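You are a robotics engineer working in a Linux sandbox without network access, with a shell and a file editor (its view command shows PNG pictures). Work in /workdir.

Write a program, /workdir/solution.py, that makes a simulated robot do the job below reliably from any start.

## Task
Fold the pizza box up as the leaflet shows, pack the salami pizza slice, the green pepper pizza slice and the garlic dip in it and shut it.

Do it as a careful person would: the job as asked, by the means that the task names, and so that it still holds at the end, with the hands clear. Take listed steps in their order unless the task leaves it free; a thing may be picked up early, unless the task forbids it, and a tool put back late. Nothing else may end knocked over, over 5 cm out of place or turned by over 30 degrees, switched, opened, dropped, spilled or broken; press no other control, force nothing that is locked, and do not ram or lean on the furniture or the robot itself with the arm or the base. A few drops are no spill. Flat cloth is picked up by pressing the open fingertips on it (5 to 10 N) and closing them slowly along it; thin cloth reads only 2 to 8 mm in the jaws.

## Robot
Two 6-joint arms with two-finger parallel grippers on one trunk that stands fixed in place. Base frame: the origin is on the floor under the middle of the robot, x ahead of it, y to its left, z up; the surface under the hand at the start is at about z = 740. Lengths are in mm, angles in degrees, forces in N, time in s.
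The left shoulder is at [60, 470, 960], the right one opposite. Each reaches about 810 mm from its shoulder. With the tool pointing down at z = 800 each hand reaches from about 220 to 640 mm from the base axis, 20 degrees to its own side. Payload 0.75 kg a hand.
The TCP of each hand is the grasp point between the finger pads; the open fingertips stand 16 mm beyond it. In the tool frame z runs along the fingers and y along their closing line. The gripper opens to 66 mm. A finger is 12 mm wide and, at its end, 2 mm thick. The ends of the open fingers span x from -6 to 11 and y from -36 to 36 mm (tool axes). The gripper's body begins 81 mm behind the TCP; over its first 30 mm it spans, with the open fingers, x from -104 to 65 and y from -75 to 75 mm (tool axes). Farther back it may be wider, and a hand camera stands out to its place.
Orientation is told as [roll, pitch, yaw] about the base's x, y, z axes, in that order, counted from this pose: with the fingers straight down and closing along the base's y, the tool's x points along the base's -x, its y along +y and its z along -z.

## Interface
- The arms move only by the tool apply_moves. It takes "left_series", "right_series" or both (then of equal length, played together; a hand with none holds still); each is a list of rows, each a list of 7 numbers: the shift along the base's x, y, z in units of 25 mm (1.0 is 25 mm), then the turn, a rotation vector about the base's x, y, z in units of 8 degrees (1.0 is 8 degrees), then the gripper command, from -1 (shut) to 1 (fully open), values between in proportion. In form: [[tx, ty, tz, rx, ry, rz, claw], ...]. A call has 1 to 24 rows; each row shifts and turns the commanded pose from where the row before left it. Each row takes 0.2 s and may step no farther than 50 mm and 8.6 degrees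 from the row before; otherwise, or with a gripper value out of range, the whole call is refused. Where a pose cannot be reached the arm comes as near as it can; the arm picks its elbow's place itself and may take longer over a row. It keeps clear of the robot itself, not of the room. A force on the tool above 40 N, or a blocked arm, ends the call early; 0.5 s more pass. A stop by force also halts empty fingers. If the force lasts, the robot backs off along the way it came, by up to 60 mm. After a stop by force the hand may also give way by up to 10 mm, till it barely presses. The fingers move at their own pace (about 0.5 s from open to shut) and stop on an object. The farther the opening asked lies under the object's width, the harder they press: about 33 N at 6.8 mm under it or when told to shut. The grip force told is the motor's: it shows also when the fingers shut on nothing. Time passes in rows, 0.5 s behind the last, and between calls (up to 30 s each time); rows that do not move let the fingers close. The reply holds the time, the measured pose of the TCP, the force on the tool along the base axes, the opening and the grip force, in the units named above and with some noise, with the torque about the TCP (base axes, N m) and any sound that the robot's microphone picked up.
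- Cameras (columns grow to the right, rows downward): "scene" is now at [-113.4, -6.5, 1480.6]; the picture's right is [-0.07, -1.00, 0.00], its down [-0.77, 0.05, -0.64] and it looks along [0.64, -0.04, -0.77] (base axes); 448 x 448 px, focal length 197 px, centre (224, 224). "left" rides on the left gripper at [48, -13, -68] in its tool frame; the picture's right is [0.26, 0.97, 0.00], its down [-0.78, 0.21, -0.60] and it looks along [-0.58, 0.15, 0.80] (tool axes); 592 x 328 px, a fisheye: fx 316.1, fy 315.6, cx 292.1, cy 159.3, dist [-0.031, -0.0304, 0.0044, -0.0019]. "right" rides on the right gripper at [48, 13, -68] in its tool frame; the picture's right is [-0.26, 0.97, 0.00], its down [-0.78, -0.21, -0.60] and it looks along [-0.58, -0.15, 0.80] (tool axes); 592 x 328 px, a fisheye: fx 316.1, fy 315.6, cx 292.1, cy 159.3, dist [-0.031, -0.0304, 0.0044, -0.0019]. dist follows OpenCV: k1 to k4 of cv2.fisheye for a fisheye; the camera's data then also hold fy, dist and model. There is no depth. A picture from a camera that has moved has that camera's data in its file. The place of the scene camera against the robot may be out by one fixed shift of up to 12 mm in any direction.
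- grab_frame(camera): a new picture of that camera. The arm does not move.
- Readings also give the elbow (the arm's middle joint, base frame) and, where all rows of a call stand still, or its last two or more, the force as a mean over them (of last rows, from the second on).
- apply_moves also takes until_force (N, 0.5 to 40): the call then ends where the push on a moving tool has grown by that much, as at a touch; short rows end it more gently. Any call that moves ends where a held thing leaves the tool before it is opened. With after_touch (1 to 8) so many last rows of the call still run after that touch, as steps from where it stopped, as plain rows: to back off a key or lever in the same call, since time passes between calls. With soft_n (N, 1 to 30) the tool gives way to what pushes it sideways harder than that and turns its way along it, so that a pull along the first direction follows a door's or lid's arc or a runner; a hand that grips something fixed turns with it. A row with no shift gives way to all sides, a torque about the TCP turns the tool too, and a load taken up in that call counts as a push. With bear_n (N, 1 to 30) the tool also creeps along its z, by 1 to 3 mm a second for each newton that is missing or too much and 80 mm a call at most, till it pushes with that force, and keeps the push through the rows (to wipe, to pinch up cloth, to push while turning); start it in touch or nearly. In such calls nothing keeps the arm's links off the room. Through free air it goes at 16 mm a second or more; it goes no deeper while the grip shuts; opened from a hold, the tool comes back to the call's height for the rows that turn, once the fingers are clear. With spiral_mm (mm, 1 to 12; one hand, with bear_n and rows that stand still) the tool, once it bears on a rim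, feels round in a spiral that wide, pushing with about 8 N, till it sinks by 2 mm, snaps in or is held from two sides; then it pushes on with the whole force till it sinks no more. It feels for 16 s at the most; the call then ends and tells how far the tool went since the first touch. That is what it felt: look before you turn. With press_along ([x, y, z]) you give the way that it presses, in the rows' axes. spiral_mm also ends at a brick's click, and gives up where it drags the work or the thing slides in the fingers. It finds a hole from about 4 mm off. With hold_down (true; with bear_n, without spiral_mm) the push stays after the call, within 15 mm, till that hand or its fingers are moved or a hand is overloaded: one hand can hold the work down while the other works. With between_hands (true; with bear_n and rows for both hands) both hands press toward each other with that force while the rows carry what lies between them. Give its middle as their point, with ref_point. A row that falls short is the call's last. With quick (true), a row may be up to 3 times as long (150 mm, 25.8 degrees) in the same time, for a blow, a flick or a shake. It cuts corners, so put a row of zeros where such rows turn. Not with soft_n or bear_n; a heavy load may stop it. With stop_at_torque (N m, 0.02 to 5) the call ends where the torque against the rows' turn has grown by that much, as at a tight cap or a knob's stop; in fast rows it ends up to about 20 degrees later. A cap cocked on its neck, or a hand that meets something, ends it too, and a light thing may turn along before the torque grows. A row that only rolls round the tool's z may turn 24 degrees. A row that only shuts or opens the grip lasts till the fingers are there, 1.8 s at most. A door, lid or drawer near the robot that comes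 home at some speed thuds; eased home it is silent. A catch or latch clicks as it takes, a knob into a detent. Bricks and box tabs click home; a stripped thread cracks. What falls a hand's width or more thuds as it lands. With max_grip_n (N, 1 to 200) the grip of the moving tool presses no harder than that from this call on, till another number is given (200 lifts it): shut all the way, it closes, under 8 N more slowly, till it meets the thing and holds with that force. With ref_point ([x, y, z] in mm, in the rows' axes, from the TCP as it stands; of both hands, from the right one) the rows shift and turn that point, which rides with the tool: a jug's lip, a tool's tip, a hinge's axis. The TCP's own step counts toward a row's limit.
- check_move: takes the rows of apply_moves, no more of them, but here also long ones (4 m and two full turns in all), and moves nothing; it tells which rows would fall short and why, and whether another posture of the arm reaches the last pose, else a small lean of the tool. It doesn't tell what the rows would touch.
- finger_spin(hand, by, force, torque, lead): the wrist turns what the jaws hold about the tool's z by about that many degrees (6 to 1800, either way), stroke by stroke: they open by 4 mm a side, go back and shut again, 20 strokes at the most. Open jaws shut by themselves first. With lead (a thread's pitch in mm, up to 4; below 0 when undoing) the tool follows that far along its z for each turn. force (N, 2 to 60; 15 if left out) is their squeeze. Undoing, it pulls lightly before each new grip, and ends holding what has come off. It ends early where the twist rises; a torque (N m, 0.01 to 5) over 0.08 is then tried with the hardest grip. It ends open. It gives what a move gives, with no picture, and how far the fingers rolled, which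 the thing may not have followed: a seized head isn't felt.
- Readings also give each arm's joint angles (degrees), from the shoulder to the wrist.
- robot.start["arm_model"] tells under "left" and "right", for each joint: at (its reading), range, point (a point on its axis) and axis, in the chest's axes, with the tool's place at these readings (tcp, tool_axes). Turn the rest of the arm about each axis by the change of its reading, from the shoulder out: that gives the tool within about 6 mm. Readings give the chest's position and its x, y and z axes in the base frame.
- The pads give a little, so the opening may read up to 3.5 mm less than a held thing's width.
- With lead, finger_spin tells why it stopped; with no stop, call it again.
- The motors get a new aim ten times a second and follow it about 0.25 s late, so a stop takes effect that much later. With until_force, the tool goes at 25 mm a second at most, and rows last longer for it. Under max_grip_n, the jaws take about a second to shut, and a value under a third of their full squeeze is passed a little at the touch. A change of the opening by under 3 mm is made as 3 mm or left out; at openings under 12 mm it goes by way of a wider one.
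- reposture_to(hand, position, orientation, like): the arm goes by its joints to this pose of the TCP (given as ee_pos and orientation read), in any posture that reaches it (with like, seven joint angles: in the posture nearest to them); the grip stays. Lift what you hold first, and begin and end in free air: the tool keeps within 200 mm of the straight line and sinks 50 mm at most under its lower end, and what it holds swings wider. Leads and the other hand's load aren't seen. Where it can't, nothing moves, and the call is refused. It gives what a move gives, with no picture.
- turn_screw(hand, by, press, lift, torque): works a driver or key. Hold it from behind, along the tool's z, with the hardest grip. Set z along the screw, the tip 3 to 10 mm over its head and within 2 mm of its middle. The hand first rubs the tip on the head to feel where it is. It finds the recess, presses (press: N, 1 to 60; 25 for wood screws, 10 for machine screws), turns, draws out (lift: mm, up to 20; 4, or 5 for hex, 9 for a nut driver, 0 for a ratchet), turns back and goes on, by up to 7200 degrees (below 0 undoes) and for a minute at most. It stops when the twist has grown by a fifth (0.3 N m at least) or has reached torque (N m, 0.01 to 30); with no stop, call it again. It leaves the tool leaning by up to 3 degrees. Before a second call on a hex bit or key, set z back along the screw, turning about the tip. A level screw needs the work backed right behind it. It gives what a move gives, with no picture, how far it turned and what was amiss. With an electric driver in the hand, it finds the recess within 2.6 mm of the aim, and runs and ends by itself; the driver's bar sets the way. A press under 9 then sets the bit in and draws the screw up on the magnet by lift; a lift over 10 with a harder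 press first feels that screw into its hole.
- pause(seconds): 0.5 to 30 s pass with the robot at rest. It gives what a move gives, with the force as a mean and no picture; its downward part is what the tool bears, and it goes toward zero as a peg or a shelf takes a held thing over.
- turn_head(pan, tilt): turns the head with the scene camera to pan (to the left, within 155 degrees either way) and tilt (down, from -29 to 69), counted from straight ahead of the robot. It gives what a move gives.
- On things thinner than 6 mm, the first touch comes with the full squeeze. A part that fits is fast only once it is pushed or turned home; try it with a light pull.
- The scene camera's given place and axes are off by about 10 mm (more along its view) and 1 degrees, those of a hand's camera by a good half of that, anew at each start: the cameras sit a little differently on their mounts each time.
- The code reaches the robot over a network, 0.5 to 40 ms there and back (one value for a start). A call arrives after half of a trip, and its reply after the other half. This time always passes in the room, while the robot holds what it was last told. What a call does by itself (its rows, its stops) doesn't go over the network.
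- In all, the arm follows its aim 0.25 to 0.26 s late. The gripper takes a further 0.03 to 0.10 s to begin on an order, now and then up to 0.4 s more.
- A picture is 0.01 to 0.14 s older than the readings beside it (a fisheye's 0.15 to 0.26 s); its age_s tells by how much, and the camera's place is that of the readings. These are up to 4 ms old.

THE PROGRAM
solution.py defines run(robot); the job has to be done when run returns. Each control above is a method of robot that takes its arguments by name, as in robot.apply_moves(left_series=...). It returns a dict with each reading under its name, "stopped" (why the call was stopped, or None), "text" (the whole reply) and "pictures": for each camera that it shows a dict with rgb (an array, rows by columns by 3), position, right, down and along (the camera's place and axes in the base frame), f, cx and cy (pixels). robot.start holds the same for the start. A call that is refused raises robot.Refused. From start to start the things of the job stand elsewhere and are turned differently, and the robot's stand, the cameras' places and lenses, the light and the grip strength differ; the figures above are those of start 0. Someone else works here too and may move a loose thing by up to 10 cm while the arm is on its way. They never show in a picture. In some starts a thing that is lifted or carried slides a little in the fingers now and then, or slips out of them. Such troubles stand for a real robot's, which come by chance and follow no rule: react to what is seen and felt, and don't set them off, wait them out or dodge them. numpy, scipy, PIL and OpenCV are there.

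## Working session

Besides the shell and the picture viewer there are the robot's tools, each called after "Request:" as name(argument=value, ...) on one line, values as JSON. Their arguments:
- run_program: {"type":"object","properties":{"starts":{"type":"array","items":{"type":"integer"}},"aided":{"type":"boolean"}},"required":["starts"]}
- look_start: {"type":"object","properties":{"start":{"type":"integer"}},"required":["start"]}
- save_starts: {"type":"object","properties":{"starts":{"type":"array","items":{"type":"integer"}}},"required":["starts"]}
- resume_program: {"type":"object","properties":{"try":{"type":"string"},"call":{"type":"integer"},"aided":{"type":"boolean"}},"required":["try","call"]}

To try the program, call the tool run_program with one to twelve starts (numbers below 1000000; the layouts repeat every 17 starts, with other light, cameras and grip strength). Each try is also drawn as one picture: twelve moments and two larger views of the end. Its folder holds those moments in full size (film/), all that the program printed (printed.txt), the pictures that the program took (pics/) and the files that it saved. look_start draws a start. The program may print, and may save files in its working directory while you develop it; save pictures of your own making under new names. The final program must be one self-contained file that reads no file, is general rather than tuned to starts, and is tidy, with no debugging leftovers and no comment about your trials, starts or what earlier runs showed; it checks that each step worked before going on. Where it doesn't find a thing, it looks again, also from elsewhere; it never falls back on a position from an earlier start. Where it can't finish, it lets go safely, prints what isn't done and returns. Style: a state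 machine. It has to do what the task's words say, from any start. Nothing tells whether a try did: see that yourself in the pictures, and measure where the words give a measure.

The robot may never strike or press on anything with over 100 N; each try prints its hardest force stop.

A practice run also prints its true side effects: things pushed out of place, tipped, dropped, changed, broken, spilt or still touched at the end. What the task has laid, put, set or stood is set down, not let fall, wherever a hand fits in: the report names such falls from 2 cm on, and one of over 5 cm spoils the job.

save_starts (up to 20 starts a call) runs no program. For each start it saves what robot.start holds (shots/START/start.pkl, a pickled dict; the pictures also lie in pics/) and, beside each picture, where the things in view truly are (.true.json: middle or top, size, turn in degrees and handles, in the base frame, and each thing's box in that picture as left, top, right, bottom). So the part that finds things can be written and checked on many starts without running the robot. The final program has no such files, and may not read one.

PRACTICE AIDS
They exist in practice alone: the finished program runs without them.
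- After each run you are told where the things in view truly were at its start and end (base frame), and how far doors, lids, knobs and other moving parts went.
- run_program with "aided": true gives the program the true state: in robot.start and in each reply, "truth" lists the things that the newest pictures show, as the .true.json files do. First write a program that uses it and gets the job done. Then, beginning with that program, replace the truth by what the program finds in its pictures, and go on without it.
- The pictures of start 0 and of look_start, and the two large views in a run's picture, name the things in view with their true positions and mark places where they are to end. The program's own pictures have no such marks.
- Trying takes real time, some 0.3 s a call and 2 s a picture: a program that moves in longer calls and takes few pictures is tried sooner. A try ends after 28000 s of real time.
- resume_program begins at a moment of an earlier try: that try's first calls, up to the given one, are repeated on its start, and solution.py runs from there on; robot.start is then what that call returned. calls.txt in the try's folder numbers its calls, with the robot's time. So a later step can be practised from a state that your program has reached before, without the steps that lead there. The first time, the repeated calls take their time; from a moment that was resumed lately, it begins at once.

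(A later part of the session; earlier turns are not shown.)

```bash
cd /workdir; cat src/a_geom.py src/b_box.py
```

```text
import collections
import copy
import itertools
import math

import cv2
import numpy as np
from scipy.ndimage import map_coordinates
from scipy.optimize import least_squares

# ---------------------------------------------------------------- geometry

TABLE = 740.0
UP = np.array([0.0, 0.0, 1.0])
DOWNWARD = np.diag([-1.0, 1.0, -1.0])


def vec(*values):
    return np.array(values, float)


def norm(v):
    return float(np.linalg.norm(v))


def unit(v):
    return v / (np.linalg.norm(v, axis=-1, keepdims=True) + 1e-12)


def cos(degrees):
    return math.cos(math.radians(degrees))


def sin(degrees):
    return math.sin(math.radians(degrees))


def wrap(degrees):
    return (degrees + 180.0) % 360.0 - 180.0


def rot(v):
    """Rotation matrix of a rotation vector in degrees."""
    return cv2.Rodrigues(np.radians(np.asarray(v, float)))[0]


def rotvec(R):
    return np.degrees(cv2.Rodrigues(np.ascontiguousarray(R))[0].ravel())


def rot_z(a):
    c, s = cos(a), sin(a)
    return np.array([[c, -s, 0], [s, c, 0], [0, 0, 1.0]])


def rot_y(a):
    c, s = cos(a), sin(a)
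    return np.array([[c, 0, s], [0, 1.0, 0], [-s, 0, c]])


def from_rpy(o):
    return rot_z(o[2]) @ rot_y(o[1]) @ rot([o[0], 0, 0]) @ DOWNWARD


class View:
    """A picture with the place and the lens of its camera."""

    def __init__(self, pic):
        self.rgb = pic['rgb']
        self.height, self.width = self.rgb.shape[:2]
        self.focal = vec(pic['f'], pic.get('fy', pic['f']))
        self.centre = vec(pic['cx'], pic['cy'])
        self.dist = pic['dist'] if pic.get('model') == 'fisheye' else None
        self.place = np.array(pic['position'], float)
        self.axes = np.array([pic['right'], pic['down'], pic['along']], float)
        self.colour = cv2.GaussianBlur(self.rgb.astype(np.float32), (0, 0), 0.8)
        red, green = self.colour[..., 0], self.colour[..., 1]
        self.warmth = (red - green) / (red + green + 10)
        self.light = self.colour.max(2)

    def bend(self, t):
        k, t2 = self.dist, t * t
        return t * (1 + t2 * (k[0] + t2 * (k[1] + t2 * (k[2] + t2 * k[3]))))

    def project(self, points):
        c = (np.asarray(points, float) - self.place) @ self.axes.T
        if self.dist is None:
            scale = 1 / np.maximum(c[..., 2], 1e-3)
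        else:
            r = np.hypot(c[..., 0], c[..., 1]) + 1e-9
            scale = self.bend(np.minimum(np.arctan2(r, c[..., 2]), 1.35)) / r
        return self.centre + self.focal * c[..., :2] * scale[..., None]

    def rays(self, pixels):
        xy = (np.asarray(pixels, float) - self.centre) / self.focal
        r = np.linalg.norm(xy, axis=-1, keepdims=True) + 1e-9
        if self.dist is None:
            t = np.arctan(r)
        else:
            t = r.copy()
            for _ in range(12):
                t = np.minimum(t + r - self.bend(t), 1.35)
        return np.concatenate([np.sin(t) * xy / r, np.cos(t)], -1) @ self.axes

    def on_level(self, pixels, z):
        d = self.rays(pixels)
        return self.place + d * ((z - self.place[2]) / np.minimum(d[..., 2:], -1e-3))

    def shows(self, pixels, margin=3):
        x, y = pixels[..., 0], pixels[..., 1]
        return (x > margin) & (x < self.width - margin) & (y > margin) & (y < self.height - margin)


def sample(image, pixels):
    return map_coordinates(image, [pixels[..., 1] - 0.5, pixels[..., 0] - 0.5], order=1, mode='constant')


# ---------------------------------------------------------------- arm kinematics

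SIDE = {'left': 1.0, 'right': -1.0}
JOINT_LOW = vec(-170, -100, 6, -170, -100, -170)
JOINT_HIGH = vec(170, 68, 172, 170, 122, 170)


def shoulder(hand):
    return vec(60, 470 * SIDE[hand], 960)


def links(hand, q):
    """Elbow, wrist, TCP and tool axes at six joint angles."""
    m = -SIDE[hand]
    R = rot_z(m * q[0]) @ rot_y(q[1])
    elbow = shoulder(hand) + R @ vec(60, 0, 300)
    R = R @ rot_y(q[2])
    wrist = elbow + 300 * R[:, 2]
    R = R @ rot_z(m * q[3]) @ rot_y(q[4]) @ rot_z(m * q[5])
    return elbow, wrist, wrist + 199.8 * R[:, 2], R


def forward(hand, q):
    return links(hand, q)[2:]


def inverse(hand, p, R, like=(0, 0, 90, 0, 90, 0)):
    """Joint angles for a pose of the TCP, or None beyond the arm's length."""
    m, upper, lower = -SIDE[hand], math.hypot(60, 300), 300.0
    w = p - 199.8 * R[:, 2] - shoulder(hand)
    d = norm(w)
    if not 60 < d < upper + lower:
        return None
    bend = math.acos((d * d - upper ** 2 - lower ** 2) / (2 * upper * lower))
    lean = math.atan2(math.hypot(w[0], w[1]), w[2]) - math.atan2(lower * math.sin(bend), upper + lower * math.cos(bend))
    kink = math.atan2(60, 300)
    waist, a1, a2 = np.degrees([math.atan2(w[1], w[0]), lean - kink, bend + kink])
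    M = (rot_z(waist) @ rot_y(a1 + a2)).T @ R
    a3, a4, a5 = np.degrees([math.atan2(M[1, 2], M[0, 2]), math.acos(min(1, max(-1, M[2, 2]))),
                             math.atan2(M[2, 1], -M[2, 0])])
    options = [wrap(vec(m * waist, a1, a2, m * (a3 + flip), sign * a4, m * (a5 + flip)))
               for flip, sign in ((0, 1), (180, -1))]
    return min(options, key=lambda q: abs(q[3] - like[3]) + 0.5 * abs(q[4] - like[4]))


# ---------------------------------------------------------------- the box

def rectangle(half_width, v0, v1):
    return [(-half_width, v0), (half_width, v0), (half_width, v1), (-half_width, v1)]


def blank_layout():
    """Panels of the flat blank: parent, a point of the crease, the way out from it, and the outline.

    The box frame has its origin in the middle of the base, v toward the lid and u to the far side.
    """
    panels = {'base': (None, (0, 0), (0, 0), rectangle(86.5, -91.5, 91.5)),
              'front': ('base', (0, -91.5), (0, -1), rectangle(88, -140.5, -91.5)),
              'top': ('front', (0, -140.5), (0, -1), rectangle(84, -147.5, -140.5)),
              'inner': ('top', (0, -147.5), (0, -1), rectangle(84, -195.5, -147.5)),
              'back': ('base', (0, 91.5), (0, 1), rectangle(88, 91.5, 140.5)),
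              'lid': ('back', (0, 140.5), (0, 1), rectangle(82, 140.5, 313.6)),
              'flap': ('lid', (0, 313.6), (0, 1), [(-77, 313.6), (77, 313.6), (65, 353.6), (-65, 353.6)])}
    for s, tag in ((1, '+'), (-1, '-')):
        def mirrored(points):
            return [(s * u, v) for u, v in points][::s]
        panels['side' + tag] = ('base', (s * 86.5, 0), (s, 0),
                                mirrored([(86.5, -88.3), (135.5, -88.3), (135.5, 88.3), (86.5, 88.3)]))
        panels['front ear' + tag] = ('side' + tag, (0, -88.3), (0, -1),
                                     mirrored([(90, -147.5), (124, -147.5), (134, -128), (134, -88.3), (90, -88.3)]))
        panels['back ear' + tag] = ('side' + tag, (0, 88.3), (0, 1),
                                    mirrored([(90, 88.3), (134, 88.3), (134, 125), (124, 143.5), (90, 143.5)]))
        panels['wing' + tag] = ('lid', (s * 82, 0), (s, 0),
                                mirrored([(82, 146), (100, 155), (113, 171), (122, 190), (122, 290), (82, 306)]))
    return panels


PANELS = blank_layout()
CREASES = [name for name in PANELS if name != 'base']
HALF_CARD = 1.5


def outline_samples(spacing=6.0):
    points, normals, owners = [], [], []
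    for index, (_, _, _, outline) in enumerate(PANELS.values()):
        corners = np.array(outline, float)
        for a, b in zip(corners, np.roll(corners, -1, 0)):
            along, count = unit(b - a), int(norm(b - a) / spacing)
            for k in range(count):
                points.append(np.r_[a + (b - a) * (k + 1) / (count + 1), 0])
                normals.append([along[1], -along[0], 0])
                owners.append(index)
    return np.array(points), np.array(normals), np.array(owners)


EDGE_POINTS, EDGE_NORMALS, EDGE_OWNERS = outline_samples()


def panel_frames(pose, angles):
    """Rotation and origin that carry each panel from the flat blank to where it is."""
    frames = {'base': (rot_z(pose[2]), vec(pose[0], pose[1], pose[3] + HALF_CARD))}
    for name, angle in zip(CREASES, angles):
        parent, point, out, _ = PANELS[name]
        R, origin = frames[parent]
        fold, point = rot(vec(out[1], -out[0], 0) * angle), vec(*point, 0)
        frames[name] = (R @ fold, origin + R @ (point - fold @ point))
    return np.array([frames[n][0] for n in PANELS]), np.array([frames[n][1] for n in PANELS])


def card_depths(frames, place, rays, grow=0.0):
    """How far along each ray each panel is met; infinite where the ray misses it."""
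    depths = np.full((len(PANELS), len(rays)), np.inf)
    for k, (R, origin, panel) in enumerate(zip(*frames, PANELS.values())):
        start, d = (place - origin) @ R, rays @ R
        corners = np.array(panel[3], float)
        along = unit(np.roll(corners, -1, 0) - corners)
        normals = np.c_[along[:, 1], -along[:, 0]]
        for level in (-HALF_CARD, 0, HALF_CARD):
            t = (level - start[2]) / np.where(abs(d[:, 2]) < 1e-6, 1e-6, d[:, 2])
            at = start[:2] + d[:, :2] * t[:, None]
            hit = ((at @ normals.T - (corners * normals).sum(1)).max(1) < grow) & (t > 0)
            depths[k, hit] = np.minimum(depths[k, hit], t[hit])
    return depths
```

```bash
cd /workdir; cat src/c_est.py
```

```text
# ---------------------------------------------------------------- where the hands and the box are

TIP = vec(2.6, 0, 16)
MOUNTS = {hand: (vec(48.5, -12.6 * s, -67.6),
                 np.array([[0.256 * s, 0.967, 0], [-0.776, 0.2055 * s, -0.596], [-0.576, 0.153 * s, 0.803]]))
          for hand, s in SIDE.items()}


def finger_edges(opening):
    """Points on the fingers' silhouette, the edges' directions there, and a point inside each finger."""
    points, directions, inside = [], [], []
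    for s in (1, -1):
        w = s * opening / 2
        for start, way, steps in ((vec(-2.3, w, 16), vec(-0.356, 0.1 * s, -1), np.arange(2, 40, 2.0)),
                                  (vec(7.6, w + 1.89 * s, 16), vec(0.202, 0.442 * s, -1), np.arange(2, 20, 1.0)),
                                  (vec(-2.3, w, 16), vec(1, 0, 0), np.arange(1.5, 9, 0.7))):
            points += [start + step * way for step in steps]
            directions += [way] * len(steps)
            inside += [vec(4, w + 2 * s, 5)] * len(steps)
    return np.array(points), np.array(directions), np.array(inside)


def image_normals(view, points, directions, inside):
    at = view.project(points)
    along = unit(view.project(points + 0.1 * directions) - at)
    normals = np.c_[along[:, 1], -along[:, 0]]
    return at, normals * np.sign(((at - view.project(inside)) * normals).sum(1))[:, None]


def mount_from_fingers(hand, view, opening):
    """Place and axes of a hand's camera in the tool frame, from the dark fingers in its picture."""
    place, axes = MOUNTS[hand]
    u, _, vt = np.linalg.svd(axes)
    points, directions, inside = finger_edges(opening)

    def mounted(x):
        view.place, view.axes = place + x[:3], u @ vt @ rot(x[3:]).T
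        return view

    _, normals = image_normals(mounted(np.zeros(6)), points, directions, inside)
    shifts = np.stack(np.meshgrid(*[np.arange(-16.5, 17, 1.5)] * 3), -1).reshape(-1, 3)
    at = view.project(points[None] - shifts[:, None])
    soft = cv2.GaussianBlur(np.minimum(view.light, 130), (0, 0), 2.5)
    contrast = (sample(soft, at + 3 * normals) - sample(soft, at - 3 * normals)) * view.shows(at, 5)
    x = np.r_[shifts[contrast.mean(1).argmax()], 0, 0, 0]
    for reach in (6, 4, 2):
        at, normals = image_normals(mounted(x), points, directions, inside)
        steps = np.arange(-reach - 1, reach + 1.01, 0.25)
        line = sample(view.light, at[:, None] + normals[:, None] * steps[:, None])
        rise = line[:, 8:] - line[:, :-8]
        found = (rise.max(1) > 15) & view.shows(at, reach + 2)
        edge = at + normals * steps[4:-4][rise.argmax(1)][:, None]
        x = least_squares(lambda y: np.r_[((mounted(y).project(points) - edge) * normals).sum(1) * found,
                                          y[:3] / 10, y[3:]], x, loss='cauchy', f_scale=0.7).x
    return mounted(x).place, view.axes


class Belief:
    """A Kalman filter over the arms' joint errors, the camera mounts, the box's pose and its creases."""

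    OFFSETS = {'left': slice(0, 6), 'right': slice(18, 24)}
    SLACK = {'left': slice(6, 12), 'right': slice(24, 30)}
    MOUNT = {'left': slice(12, 18), 'right': slice(30, 36)}
    POSE, ANGLES = slice(36, 40), slice(40, 54)
    SLACK_SPREAD = vec(0.15, 0.15, 0.2, 0.35, 0.45, 0.25)

    def __init__(self):
        self.x = np.zeros(54)
        self.x[39] = TABLE
        self.cov = np.diag(np.r_[np.zeros(36), 1, 1, 1, 1.5, np.full(14, 0.1)] ** 2)
        self.mounts, self.last_joints = {}, {}
        for hand in SIDE:
            q = inverse(hand, vec(400, 200 * SIDE[hand], 800), DOWNWARD)
            J = np.array([forward(hand, q + d)[0] - forward(hand, q)[0] for d in np.eye(6)]).T
            prior = np.diag(vec(2.5, 1.5, 2, 5, 3, 5) ** -2) + J.T @ J / 7.0 ** 2
            self.cov[self.OFFSETS[hand], self.OFFSETS[hand]] = np.linalg.inv(prior)
            self.cov[self.SLACK[hand], self.SLACK[hand]] = np.diag(self.SLACK_SPREAD ** 2)
            self.cov[self.MOUNT[hand], self.MOUNT[hand]] = np.diag(vec(0.4, 0.4, 2.0, 0.5, 0.5, 0.5) ** 2)

    def joint_error(self, hand, x=None):
        x = self.x if x is None else x
        return x[self.OFFSETS[hand]] + x[self.SLACK[hand]]

    def aim_camera(self, view, hand, q, x):
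        p, R = forward(hand, q + self.joint_error(hand, x))
        place, axes = self.mounts[hand]
        shift, swing = x[self.MOUNT[hand]][:3], rot(x[self.MOUNT[hand]][3:])
        place = TIP + swing @ (place - TIP) + vec(shift[0], shift[1], 0) + shift[2] * unit(place - TIP)
        view.place, view.axes = p + R @ place, axes @ swing.T @ R.T

    def frames(self, x=None):
        x = self.x if x is None else x
        return panel_frames(x[self.POSE], x[self.ANGLES])

    def direction(self, local):
        return rot_z(self.x[38]) @ local

    def place(self, local):
        return self.x[[36, 37, 39]] + self.direction(local)

    def local(self, point):
        return (point - self.x[[36, 37, 39]]) @ rot_z(self.x[38])

    def panel(self, name, **changes):
        """Rotation and origin of a panel, with some creases at other angles than they have."""
        angles = [changes.get(crease, self.angle(crease)) for crease in CREASES]
        turns, origins = panel_frames(self.x[self.POSE], angles)
        k = list(PANELS).index(name)
        return turns[k], origins[k]

    def edge_points(self):
        turns, origins = self.frames()
        return np.einsum('nij,nj->ni', turns[EDGE_OWNERS], EDGE_POINTS) + origins[EDGE_OWNERS]

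    def angle(self, crease):
        return self.x[40 + CREASES.index(crease)]

    def spread(self, crease):
        k = 40 + CREASES.index(crease)
        return math.sqrt(self.cov[k, k])

    def assume(self, index, value, spread):
        self.x[index] = value
        self.cov[index, :] = self.cov[:, index] = 0
        self.cov[index, index] = spread ** 2

    def expect(self, crease, angle, spread):
        self.assume(40 + CREASES.index(crease), angle, spread)

    def loosen(self, mm, degrees):
        self.cov[[36, 37, 38], [36, 37, 38]] += vec(mm, mm, degrees) ** 2

    def forget_slack(self, hand, q):
        """The play in the gears settles anew as the joints turn."""
        keep = math.exp(-norm(q - self.last_joints.get(hand, q)) / 25 - 0.05)
        part = self.SLACK[hand]
        self.x[part] *= keep
        self.cov[part, :] *= keep
        self.cov[:, part] *= keep
        self.cov[part, part] += np.diag(self.SLACK_SPREAD ** 2) * (1 - keep ** 2)
        self.last_joints[hand] = q

    def silhouette(self, view, x):
        """The outline samples that should show against the table: owners, points on the panels, pixels, normals."""
        turns, origins = frames = self.frames(x)
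        R = turns[EDGE_OWNERS]
        points = np.einsum('nij,nj->ni', R, EDGE_POINTS) + origins[EDGE_OWNERS]
        outward = np.einsum('nij,nj->ni', R, EDGE_NORMALS)
        at, normals = image_normals(view, points, np.cross(outward, R[:, :, 2]), points - outward)
        face = np.sign(((view.project(points + R[:, :, 2]) - at) * normals).sum(1)) * HALF_CARD
        at = view.project(points + R[:, :, 2] * face[:, None])
        keep = view.shows(at, -60) & (unit(points - view.place) @ view.axes[2] > 0.3)
        for gap in (1.5, 5):
            rays = view.rays(at + gap * normals)
            keep &= np.isinf(card_depths(frames, view.place, rays).min(0)) & (rays[:, 2] < -0.05)
        return EDGE_OWNERS[keep], (EDGE_POINTS + UP * face[:, None])[keep], at[keep], normals[keep]

    def linearise(self, view, hand, q, x, basis):
        """The silhouette at x, and how its pixels move along each column of the basis."""
        self.aim_camera(view, hand, q, x)
        owners, local, at, normals = self.silhouette(view, x)
        motion = np.zeros((len(at), 2, basis.shape[1]))
        for k, column in enumerate(basis.T):
            y = x + 0.01 * column
            self.aim_camera(view, hand, q, y)
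            turns, origins = self.frames(y)
            motion[:, :, k] = (view.project(np.einsum('nij,nj->ni', turns[owners], local) + origins[owners]) - at) * 100
        self.aim_camera(view, hand, q, x)
        return owners, at, normals, motion

    def observe(self, view, hand, q, card, room):
        """Fit the card's outline to a hand's picture."""
        values, vectors = np.linalg.eigh(self.cov)
        root = vectors * np.sqrt(np.maximum(values, 1e-12))
        z = self.search(view, hand, q, root, card)
        for reach in (12, 7, 4, 3):
            owners, at, normals, motion = self.linearise(view, hand, q, self.x + root @ z, root)
            found, miss, telling = find_edges(view, card, at, normals, reach)
            J = np.einsum('ni,nik->nk', normals, motion)[found]
            step = np.zeros(len(z))
            for _ in range(6):
                weight = 0.35 / (1 + ((miss[found] - J @ step) / (reach / 3)) ** 2) / (reach / 3) ** 2
                information = np.eye(len(z)) + J.T @ (J * weight[:, None])
                step = np.linalg.solve(information, J.T @ (weight * miss[found]) - z)
            z = z + step
        agree = np.zeros(len(at), bool)
        agree[found] = abs(miss[found] - J @ step) < 1.8
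        telling &= room.bare(view.on_level(at, TABLE))
        fit = Fit(self.x + root @ z, root @ np.linalg.inv(information) @ root.T, owners, agree, telling, norm(z))
        self.aim_camera(view, hand, q, fit.x)
        return fit

    def search(self, view, hand, q, root, card):
        """Coarse search of the whole prior for the state that puts card inside the outline and table outside."""
        random = np.random.default_rng(0)
        z, spread = np.zeros(len(root)), np.eye(len(root))
        for _ in range(4):
            _, at, normals, motion = self.linearise(view, hand, q, self.x + root @ z, root)
            if len(at) < 10:
                break
            at, normals, motion, start = at[::2], normals[::2], motion[::2], z
            for _ in range(3):
                steps = random.standard_normal((400, len(z))) @ spread.T + z - start
                moved = at + np.einsum('nik,mk->mni', motion, steps)
                blur = float(np.clip(np.median(((moved - at) * normals).sum(2).std(0)) / 2, 2, 14))
                soft = cv2.GaussianBlur(card, (0, 0), blur)
                score = (sample(soft, moved - blur * normals) - sample(soft, moved + blur * normals)).sum(1)
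                best = steps[np.argsort(0.5 * ((steps + start) ** 2).sum(1) - score)[:40]]
                z = start + best.mean(0)
                spread = np.linalg.cholesky(0.8 * np.cov(best.T) + 0.25 * spread @ spread.T)
        return z

    def accept(self, fit):
        self.x, self.cov = fit.x, fit.cov

    def explain(self, view, hand, q, guesses, room):
        """The best fit to a picture, starting from each guess in turn; a guess gives creases an angle and a spread."""
        self.forget_slack(hand, q)
        card, fits = card_mask(view), []
        for guess in guesses:
            trial = self.variant()
            for crease, (angle, spread) in guess.items():
                trial.expect(crease, angle, spread)
            fit = trial.observe(view, hand, q, card, room)
            fit.cover = float((card * shadow(view.project, trial.frames(fit.x), card.shape)).sum())
            fits.append(fit)
        return max(fits, key=lambda fit: fit.cover + 60 * (2 * fit.count - fit.telling.sum()) - 20 * fit.surprise ** 2)

    def variant(self, pose=None):
        """A copy, with the box at another place and yaw if these are given."""
        other = copy.copy(self)
        other.x, other.cov = self.x.copy(), self.cov.copy()
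        if pose is not None:
            other.x[36:39] = pose
        return other


class Fit:
    """The outcome of laying the box's outline over one picture."""

    def __init__(self, x, cov, owners, agree, telling, surprise):
        self.x, self.cov, self.surprise = x, cov, surprise
        self.owners, self.agree, self.telling = owners, agree, telling | agree
        self.count = int(agree.sum())
        self.share = self.count / max(1, self.telling.sum())


def card_mask(view):
    """+1 on brown card, -1 on the green table, 0 where the picture is too dark or neither."""
    mask = np.clip((view.warmth + 0.01) / 0.05, -1, 1)
    return (mask * np.clip((view.light - 55) / 25, 0, 1)).astype(np.float32)


def shadow(project, frames, shape):
    """Which pixels of a picture the card covers."""
    image = np.zeros(shape, np.uint8)
    for k, (R, origin) in enumerate(zip(*frames)):
        for level in (-HALF_CARD, HALF_CARD):
            pixels = project((EDGE_POINTS[EDGE_OWNERS == k] + level * UP) @ R.T + origin) - 0.5
            cv2.fillPoly(image, [np.round(pixels.clip(-2000, 2000) * 8).astype(np.int32)], 1, shift=3)
    return image


def find_edges(view, card, at, normals, reach):
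    """Along each normal: whether card gives way to table, how far off, and whether the picture could tell."""
    steps = np.arange(-reach - 2, reach + 2.1, 0.5)
    line = at[:, None] + normals[:, None] * steps[:, None]
    warmth, kind = sample(view.warmth, line), sample(card, line)
    drop = warmth[:, 2:-6] - warmth[:, 6:-2]
    drop[(kind[:, :-8] < 0.2) | (kind[:, 8:] > -0.2)] = 0
    best = drop.argmax(1)
    near = np.clip(best[:, None] + np.arange(-2, 3), 0, drop.shape[1] - 1)
    weight = np.take_along_axis(drop, near, 1).clip(0) ** 2 + 1e-12
    miss = (steps[4:-4][near] * weight).sum(1) / weight.sum(1)
    seen = view.shows(at)
    return (drop.max(1) > 0.03) & seen, miss, seen & (abs(kind[:, [0, -1]]).min(1) > 0.5)
```

```bash
cd /workdir; cat src/d_hand.py src/e_flap.py
```

```text
# ---------------------------------------------------------------- moving a hand

PLAY = vec(0.26, 0.65, 0.4, 0.15, 0.2, 0.25)
STIFFNESS = vec(72, 290, 225, 115, 125, 30)
UNBORNE = vec(13.1, 4.6, 2.6)
NO_FORCE = np.zeros(3)


class Trouble(Exception):
    """A step did not go as it should."""


class Hand:
    """One arm. Moves are asked for where things truly are; joint errors, sag and play are made up for."""

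    def __init__(self, robot, belief, name):
        self.robot, self.belief, self.name = robot, belief, name
        self.reply, self.queue, self.clicks = robot.start, [], 0
        self.width = self.opening()
        self.restart()

    def restart(self):
        q = self.joints()
        self.told = q + self.give(q, TIP, NO_FORCE)
        self.rest = self.told.copy()
        self.aim, self.force, self.at, self.queue = self.pose(), NO_FORCE, TIP, []

    def reading(self, what):
        return self.reply[self.name + '_' + what]

    def opening(self):
        return self.reading('opening')

    def joints(self):
        rough = np.array(self.reading('joint angles'), float)[[0, 1, 3, 4, 5, 6]]
        q = inverse(self.name, np.array(self.reading('ee_pos'), float), from_rpy(self.reading('orientation')), rough)
        return q if q is not None and abs(q - rough).max() < 1 else rough

    def pose(self):
        return forward(self.name, self.joints() + self.belief.joint_error(self.name))

    def point(self, at=None):
        p, R = self.pose()
        return p + R @ (self.at if at is None else at)

    def goal(self, at=None):
        return self.aim[0] + self.aim[1] @ (self.at if at is None else at)

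    def solve(self, p, R):
        q = inverse(self.name, p, R, self.told)
        if q is None or (q < JOINT_LOW).any() or (q > JOINT_HIGH).any():
            raise Trouble('the %s hand cannot reach %s' % (self.name, p.round()))
        return q

    def margins(self, poses):
        """How many degrees the joints have kept from their limits up to each pose; negative once they cannot follow."""
        least, last = 40.0, None
        for point, R in poses:
            p = point - R @ TIP
            q = inverse(self.name, p, R, (0, 0, 90, 0, 90, 0) if last is None else last)
            if q is None or (last is not None and abs(q - last).max() > 100):
                yield -50.0
                return
            least, last = min(least, *(q - JOINT_LOW), *(JOINT_HIGH - q), q[2] - 16, q[4] - 12, (p[0] - 250) / 2), q
            yield least

    def ease(self, poses):
        return min(self.margins(poses))

    def homeward(self, point):
        return unit((shoulder(self.name) - point) * vec(1, 1, 0))

    def vantage(self, point, heading):
        """A pose of the fingertips at a point, from which the camera looks roughly along a level direction."""
        yaw, axis = math.degrees(math.atan2(heading[1], heading[0])), np.cross(UP, self.homeward(point))
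        poses = [(point, rot(axis * lean) @ rot_z(yaw + turn) @ DOWNWARD)
                 for turn in (0, -25, 25, -50, 50) for lean in (0, 10, 20, 30, 40)]
        return max(poses, key=lambda pose: min(10, self.ease([pose])))

    def give(self, q, at, force):
        """How far the soft joints must be commanded past q to bear the arm and to push with this force."""
        def work(joints):
            elbow, wrist, p, R = links(self.name, joints)
            return ((p + R @ at) @ force + UNBORNE @ vec(elbow[2], wrist[2], p[2])) / 1000
        torque = (np.array([work(q + 0.1 * d) for d in np.eye(6)]) - work(q)) / math.radians(0.1)
        return np.degrees(torque / STIFFNESS)

    def add_row(self, q, width, force):
        self.aim, self.width, self.force = forward(self.name, q), width, force
        want = q - self.belief.joint_error(self.name) + self.give(q, self.at, force)
        change = want - self.rest
        told = np.where(abs(change) > 0.04, want + PLAY * np.sign(change), self.told)
        told[2] = max(told[2], 13.0)
        (p0, R0), (p1, R1) = forward(self.name, self.told), forward(self.name, told)
        self.told, self.rest = told, np.clip(self.rest, told - PLAY, told + PLAY)
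        row = np.r_[(p1 - p0) / 25, rotvec(R1 @ R0.T) / 8]
        parts = int(max(norm(row[:3]) / 1.95, norm(row[3:]) / 1.06)) + 1
        self.queue += [[float(v) for v in row / parts] + [float(np.clip(width / 33 - 1, -1, 1))]] * parts

    def move(self, point=None, R=None, at=None, width=None, force=NO_FORCE, rows=1, step=30.0, turn=6.0):
        """Queue a straight move of the tool point `at`."""
        self.at = self.at if at is None else at
        start, R0, width0, force0 = self.goal(), self.aim[1], self.width, self.force
        way = np.zeros(3) if point is None else point - start
        swing = np.zeros(3) if R is None else rotvec(R @ R0.T)
        width = width0 if width is None else width
        rows = max(rows, math.ceil(norm(way) / step), math.ceil(norm(swing) / turn))
        for t in np.arange(1, rows + 1) / rows:
            Rt = rot(swing * t) @ R0
            self.add_row(self.solve(start + way * t - Rt @ self.at, Rt), width0 + (width - width0) * t,
                         force0 + (force - force0) * t)
        return self

    def swing(self, point, R, at=TIP, width=None):
        """Queue a move that is straight in the joints, but does not sag between its ends."""
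        self.at, floor = at, min(self.goal(TIP)[2], (point + R @ (TIP - at))[2])
        q0, q1 = self.solve(*self.aim), self.solve(point - R @ at, R)
        (p0, R0), (p1, R1) = self.aim, forward(self.name, q1)
        rows = math.ceil(max(norm(p1 - p0) / 38, norm(rotvec(R1 @ R0.T)) / 7, abs(q1 - q0).max() / 8, 1))
        for t in np.arange(1, rows + 1) / rows:
            q = q0 + (q1 - q0) * t
            p, R = forward(self.name, q)
            sag = floor - (p + R @ TIP)[2]
            raised = inverse(self.name, p + sag * UP, R, q) if sag > 3 and q[4] > 20 else None
            self.add_row(q if raised is None else raised, self.width if width is None else width, NO_FORCE)
        return self

    def travel(self, point, R, at=TIP, width=None, height=75.0):
        """Queue a way to this pose that first rises to a height over the table and comes down from above."""
        level = max(TABLE + height, self.belief.edge_points()[:, 2].max() + 20)
        if self.goal(TIP)[2] < level - 2:
            self.move(np.r_[self.goal(TIP)[:2], level], at=TIP)
        self.swing(np.r_[point[:2], max(point[2], level)], R, at, width)
        return self.move(point) if point[2] < level else self

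    def run(self, free=False, **options):
        """Play the queued rows. `free` says that they end clear of everything, so the drift can be measured."""
        rows, self.queue = self.queue, []
        for k in range(0, len(rows), 24):
            try:
                self.reply = self.robot.apply_moves(**{self.name + '_series': rows[k:k + 24]}, **options)
            except self.robot.Refused as refusal:
                self.restart()
                raise Trouble(str(refusal))
            self.clicks += self.reply['text'].count('click')
            if self.reply['stopped']:
                self.restart()
                raise Trouble(self.reply['stopped'])
            if 'out of reach' in self.reply['text']:
                self.restart()
                raise Trouble('the %s hand fell short' % self.name)
        if free:
            q = self.joints()
            drift = q + self.give(q, TIP, NO_FORCE) - self.rest
            self.told, self.rest = self.told + drift, self.rest + drift
        return self

    def attempt(self, **options):
        """Like run, for moves whose outcome is looked at afterwards; a stop only ends them early."""
        try:
            self.run(**options)
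        except Trouble:
            return False
        return True

    def wait(self, seconds):
        self.reply = self.robot.pause(seconds=seconds)

    def settle(self, within=2.0):
        """Finish a move in free air close to its goal."""
        self.run()
        for _ in range(3):
            miss = norm(self.point() - self.goal())
            if miss < within:
                break
            self.run(free=True).move().run()
            if miss > 6 and norm(self.point() - self.goal()) > 0.8 * miss:
                self.restart()
                raise Trouble('the %s hand is held up' % self.name)
        return self

    def picture(self):
        self.queue += [[0.0] * 6 + [float(np.clip(self.width / 33 - 1, -1, 1))]]
        self.run()
        view = View(self.robot.grab_frame(camera=self.name)['pictures'][self.name])
        if self.name not in self.belief.mounts:
            self.belief.mounts[self.name] = mount_from_fingers(self.name, view, self.opening())
        self.belief.aim_camera(view, self.name, self.joints(), self.belief.x)
        return view




# ---------------------------------------------------------------- folding a flap whose parent lies on the table

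CARD_GRIP = 24
EDGE_GRIP = 16
MOST_TILT = 42
PIN_FORCE = 24


def fingertip(width, side):
    return vec(2.6, side * width / 2, 16)


class Flap:
    """The moves of one hand on one flap. Places are given outward from the crease and up from the table."""

    SHAPES = {'side+': ((86.5, 0), 49), 'side-': ((-86.5, 0), 49),
              'wing+': ((82, 240), 40), 'wing-': ((-82, 240), 40), 'flap': ((0, 313.6), 40)}

    def __init__(self, belief, hand, name):
        self.belief, self.hand, self.name = belief, hand, name
        self.lever = 23
        self.out = vec(*PANELS[name][2], 0)
        self.axis = np.cross(self.out, UP)
        middle, self.length = self.SHAPES[name]
        self.middle = vec(*middle, 0)
        camera = self.axis * (1 if belief.direction(self.axis) @ hand.homeward(self.place(0, 0)) > 0 else -1)
        self.upright = np.column_stack([camera, np.cross(camera, UP), -UP])
        self.outer = float(np.sign(self.upright[:, 1] @ self.out))

    def angle(self):
        return self.belief.angle(self.name)

    def place(self, out, up):
        return self.belief.place(self.middle + self.out * out + UP * up)

    def along(self, angle, distance, off=0.0):
        """A point of the flap at this angle; `off` is counted toward its outer face."""
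        return self.place(distance * cos(angle) + off * sin(angle), HALF_CARD + distance * sin(angle) - off * cos(angle))

    def tilted(self, inward):
        return self.belief.direction(rot(self.axis * inward) @ self.upright)

    def push(self, down, inward=0.0):
        return -down * UP - inward * self.belief.direction(self.out)

    def edge(self, angle):
        return vec(self.length * cos(angle) + HALF_CARD * sin(angle),
                   HALF_CARD + self.length * sin(angle) - HALF_CARD * cos(angle))

    def hover(self, out=15):
        return self.place(out, 80), self.tilted(0)

    def ease(self):
        return self.hand.ease([(self.place(-70, 10), self.tilted(-4)), self.hover(), (self.place(self.length - 26, 3), self.tilted(-6))]
                              + [(self.place(out, tilt / 2), self.tilted(tilt))
                                 for out, tilt in ((15, 12), (10, 22), (5, 30), (0, 36), (0, MOST_TILT), (-25, MOST_TILT))])

    def crack(self):
        """The outer finger bears on the flat flap's edge and rolls it up round the inner fingertip."""
        hand, length, width = self.hand, self.length, 65
        outer, inside = fingertip(width, self.outer), width - length
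        hand.move(self.place(length + 6, 7), self.tilted(-6), at=outer, width=width).settle()
        hand.move(self.place(length + 5, 0), force=self.push(2), rows=2)
        hand.move(self.place(length, 0), force=self.push(3, 11), rows=4).run()
        self.note('edge')
        slid = (hand.point() - hand.goal()) @ self.belief.direction(self.out)
        self.middle = self.middle + slid * self.out
        hand.move(self.place(length, 0), self.tilted(-4), force=self.push(10, 8))
        hand.move(R=self.tilted(-2.6), force=self.push(22, 7), rows=2).run()
        self.note('pinch')
        for angle in (4, 8, 13, 19, 26, 33, 40, 46, 52, 58, 64, 70):
            span = self.edge(angle) + vec(inside, -3)
            tilt = math.degrees(math.atan2(span[1], span[0]))
            if tilt < MOST_TILT + 2:
                hand.move(self.place(-inside, 3), self.tilted(tilt), at=fingertip(norm(span), -self.outer), width=norm(span) - 3.5,
                          force=self.push(22, 6))
                if angle in (8, 19):
                    hand.attempt(max_grip_n=EDGE_GRIP)
                    self.note('t%.0f' % tilt)
        hand.attempt(max_grip_n=EDGE_GRIP)
        self.note('top')
        self.middle = self.middle - slid * self.out
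        self.let_go(MOST_TILT)

    def let_go(self, tilt):
        hand, width = self.hand, self.hand.opening()
        pin = hand.point(fingertip(width, -self.outer))
        for k in (1, 2, 3, 4):
            wide = width + (66 - width) * k / 4
            hand.move(pin + max(0, k - 2) * 3 * UP, self.tilted(tilt * (1 - k / 4)), at=fingertip(wide, -self.outer),
                      width=wide, force=self.push(max(0, 15 - 5 * k)), turn=8)
        hand.move(hand.goal() + 55 * UP).attempt()

    def pinch_raised(self):
        """The inner fingertip pins the card, then the outer finger closes on the flap's raised edge."""
        hand, (out, up) = self.hand, self.edge(self.angle())
        inside, clear = min(62 - out + 0.1 * up, self.length + 3), min(59 - max(out, 0), self.length + 3)
        pin, width = fingertip(66, -self.outer), inside + out - 0.1 * up
        hand.move(self.place(-clear, up + 10), self.tilted(-1), at=pin, width=66).settle()
        hand.move(self.place(-clear, 9)).move(self.place(-inside, 8)).settle()
        hand.move(self.place(-inside, 2), force=self.push(3), rows=2).move(force=self.push(3))
        hand.move(self.place(-inside, 3), force=self.push(PIN_FORCE - 2), rows=2)
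        hand.move(self.place(-inside, 3), at=fingertip(width, -self.outer), width=width - (5 if up < 35 else 2),
                  force=self.push(PIN_FORCE, 4), rows=3)
        hand.run(max_grip_n=EDGE_GRIP)
        return inside

    def path(self, inside, start, end):
        """Angles of the flap, with the tilt and the opening that bring it there while the inner tip stays put."""
        first, steps = max(0.0, self.edge(start)[1] - 3), []
        for angle in np.arange(start + 1, end + 1):
            height = min(first, max(self.length - self.lever, first - 0.45 * (angle - start)))
            span = self.edge(angle) + vec(inside, -3)
            tilt = math.degrees(math.atan2(span[1], span[0]) - math.asin(min(1, height / norm(span))))
            tilt = float(np.clip(tilt, 0, MOST_TILT))
            width = span @ vec(cos(tilt), sin(tilt)) - 0.1 * height
            if angle > 90 + tilt or (steps and steps[-1][0] > 90 + steps[-1][1]):
                span = self.edge(angle) - height * vec(cos(angle), sin(angle)) + vec(inside, -3)
                tilt, width = math.degrees(math.atan2(span[1], span[0])), norm(span)
                if tilt > MOST_TILT or (self.edge(angle) + vec(inside, -3)) @ vec(cos(tilt), sin(tilt)) < 1:
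                    break
            steps.append((angle, tilt, width))
            if tilt >= MOST_TILT and angle - tilt < 40:
                break
        return steps

    def sweep(self, end):
        """Pin the card with the inner fingertip and bend the flap with the outer finger, toward this angle."""
        hand, start = self.hand, self.angle()
        inside = self.pinch_raised()
        self.note('pinch')
        pin = self.place(-inside, 3)
        steps, last = self.path(inside, start, end), (start, 0, hand.opening())
        grip = EDGE_GRIP if start < 50 else CARD_GRIP
        for step in steps:
            angle, tilt, width = step
            if step is steps[-1] or abs(tilt - last[1]) > 5 or last[2] - width > 3.5 or angle - last[0] > 9:
                wedged = float(np.clip((55 - angle + tilt) / 13, 0, 1))
                hand.move(pin, self.tilted(tilt), at=fingertip(width - 1, -self.outer),
                          width=max(0, width - 4 - 12 * wedged) if width > 16 else 0,
                          force=self.push(PIN_FORCE, 3 + 3 * wedged))
                last = step
                if tilt >= MOST_TILT and len(hand.queue) >= 3 and step is not steps[-1]:
                    if not hand.attempt(max_grip_n=grip) or hand.opening() > width + 3:
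                        break
                    grip = CARD_GRIP
        if hand.queue:
            hand.attempt(max_grip_n=grip)
        self.note('top%.0f/%.0f/%.0f' % last)
        self.let_go(last[1])

    def press_over(self, end, hold):
        """While the other hand holds the card, the outer fingertip bends the standing flap over to this angle."""
        hand, start, lever = self.hand, self.angle(), self.length - 9
        tip = fingertip(66, self.outer)

        def lean_on(angle, force):
            hand.move(self.along(angle, lever, HALF_CARD), force=self.push(2 - force * cos(angle), force * sin(angle)))

        clear = self.edge(start)[0] + 9
        hand.move(self.place(clear, self.length + 15), self.tilted(-4), at=tip, width=66).settle()
        hand.move(self.place(clear, lever * sin(start))).settle()
        for angle in np.linspace(start, end, int((end - start) / 7) + 2):
            force = min(6.0, (angle - start) / 9) + (min(8.0, (angle - 130) / 2) if angle > 130 else 0)
            lean_on(angle, force)
        hand.attempt()
        self.note('over')
        for _ in range(4):
            point = self.belief.local(hand.point()) - self.middle
            short = end + 2 - math.degrees(math.atan2(point[2] - HALF_CARD, point @ self.out)) % 360
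            if short < 2 or force > 24:
                break
            force += min(5.0, short / 4 + 1)
            lean_on(end, force)
            hand.move(force=hand.force).attempt()
            self.note('more')
        hand.wait(hold)
        self.note('held')
        for angle in np.linspace(end, 85, 5)[1:]:
            hand.move(self.along(angle, lever, HALF_CARD))
        hand.move(self.place(15, lever)).move(self.place(15, self.length + 25)).attempt()
```

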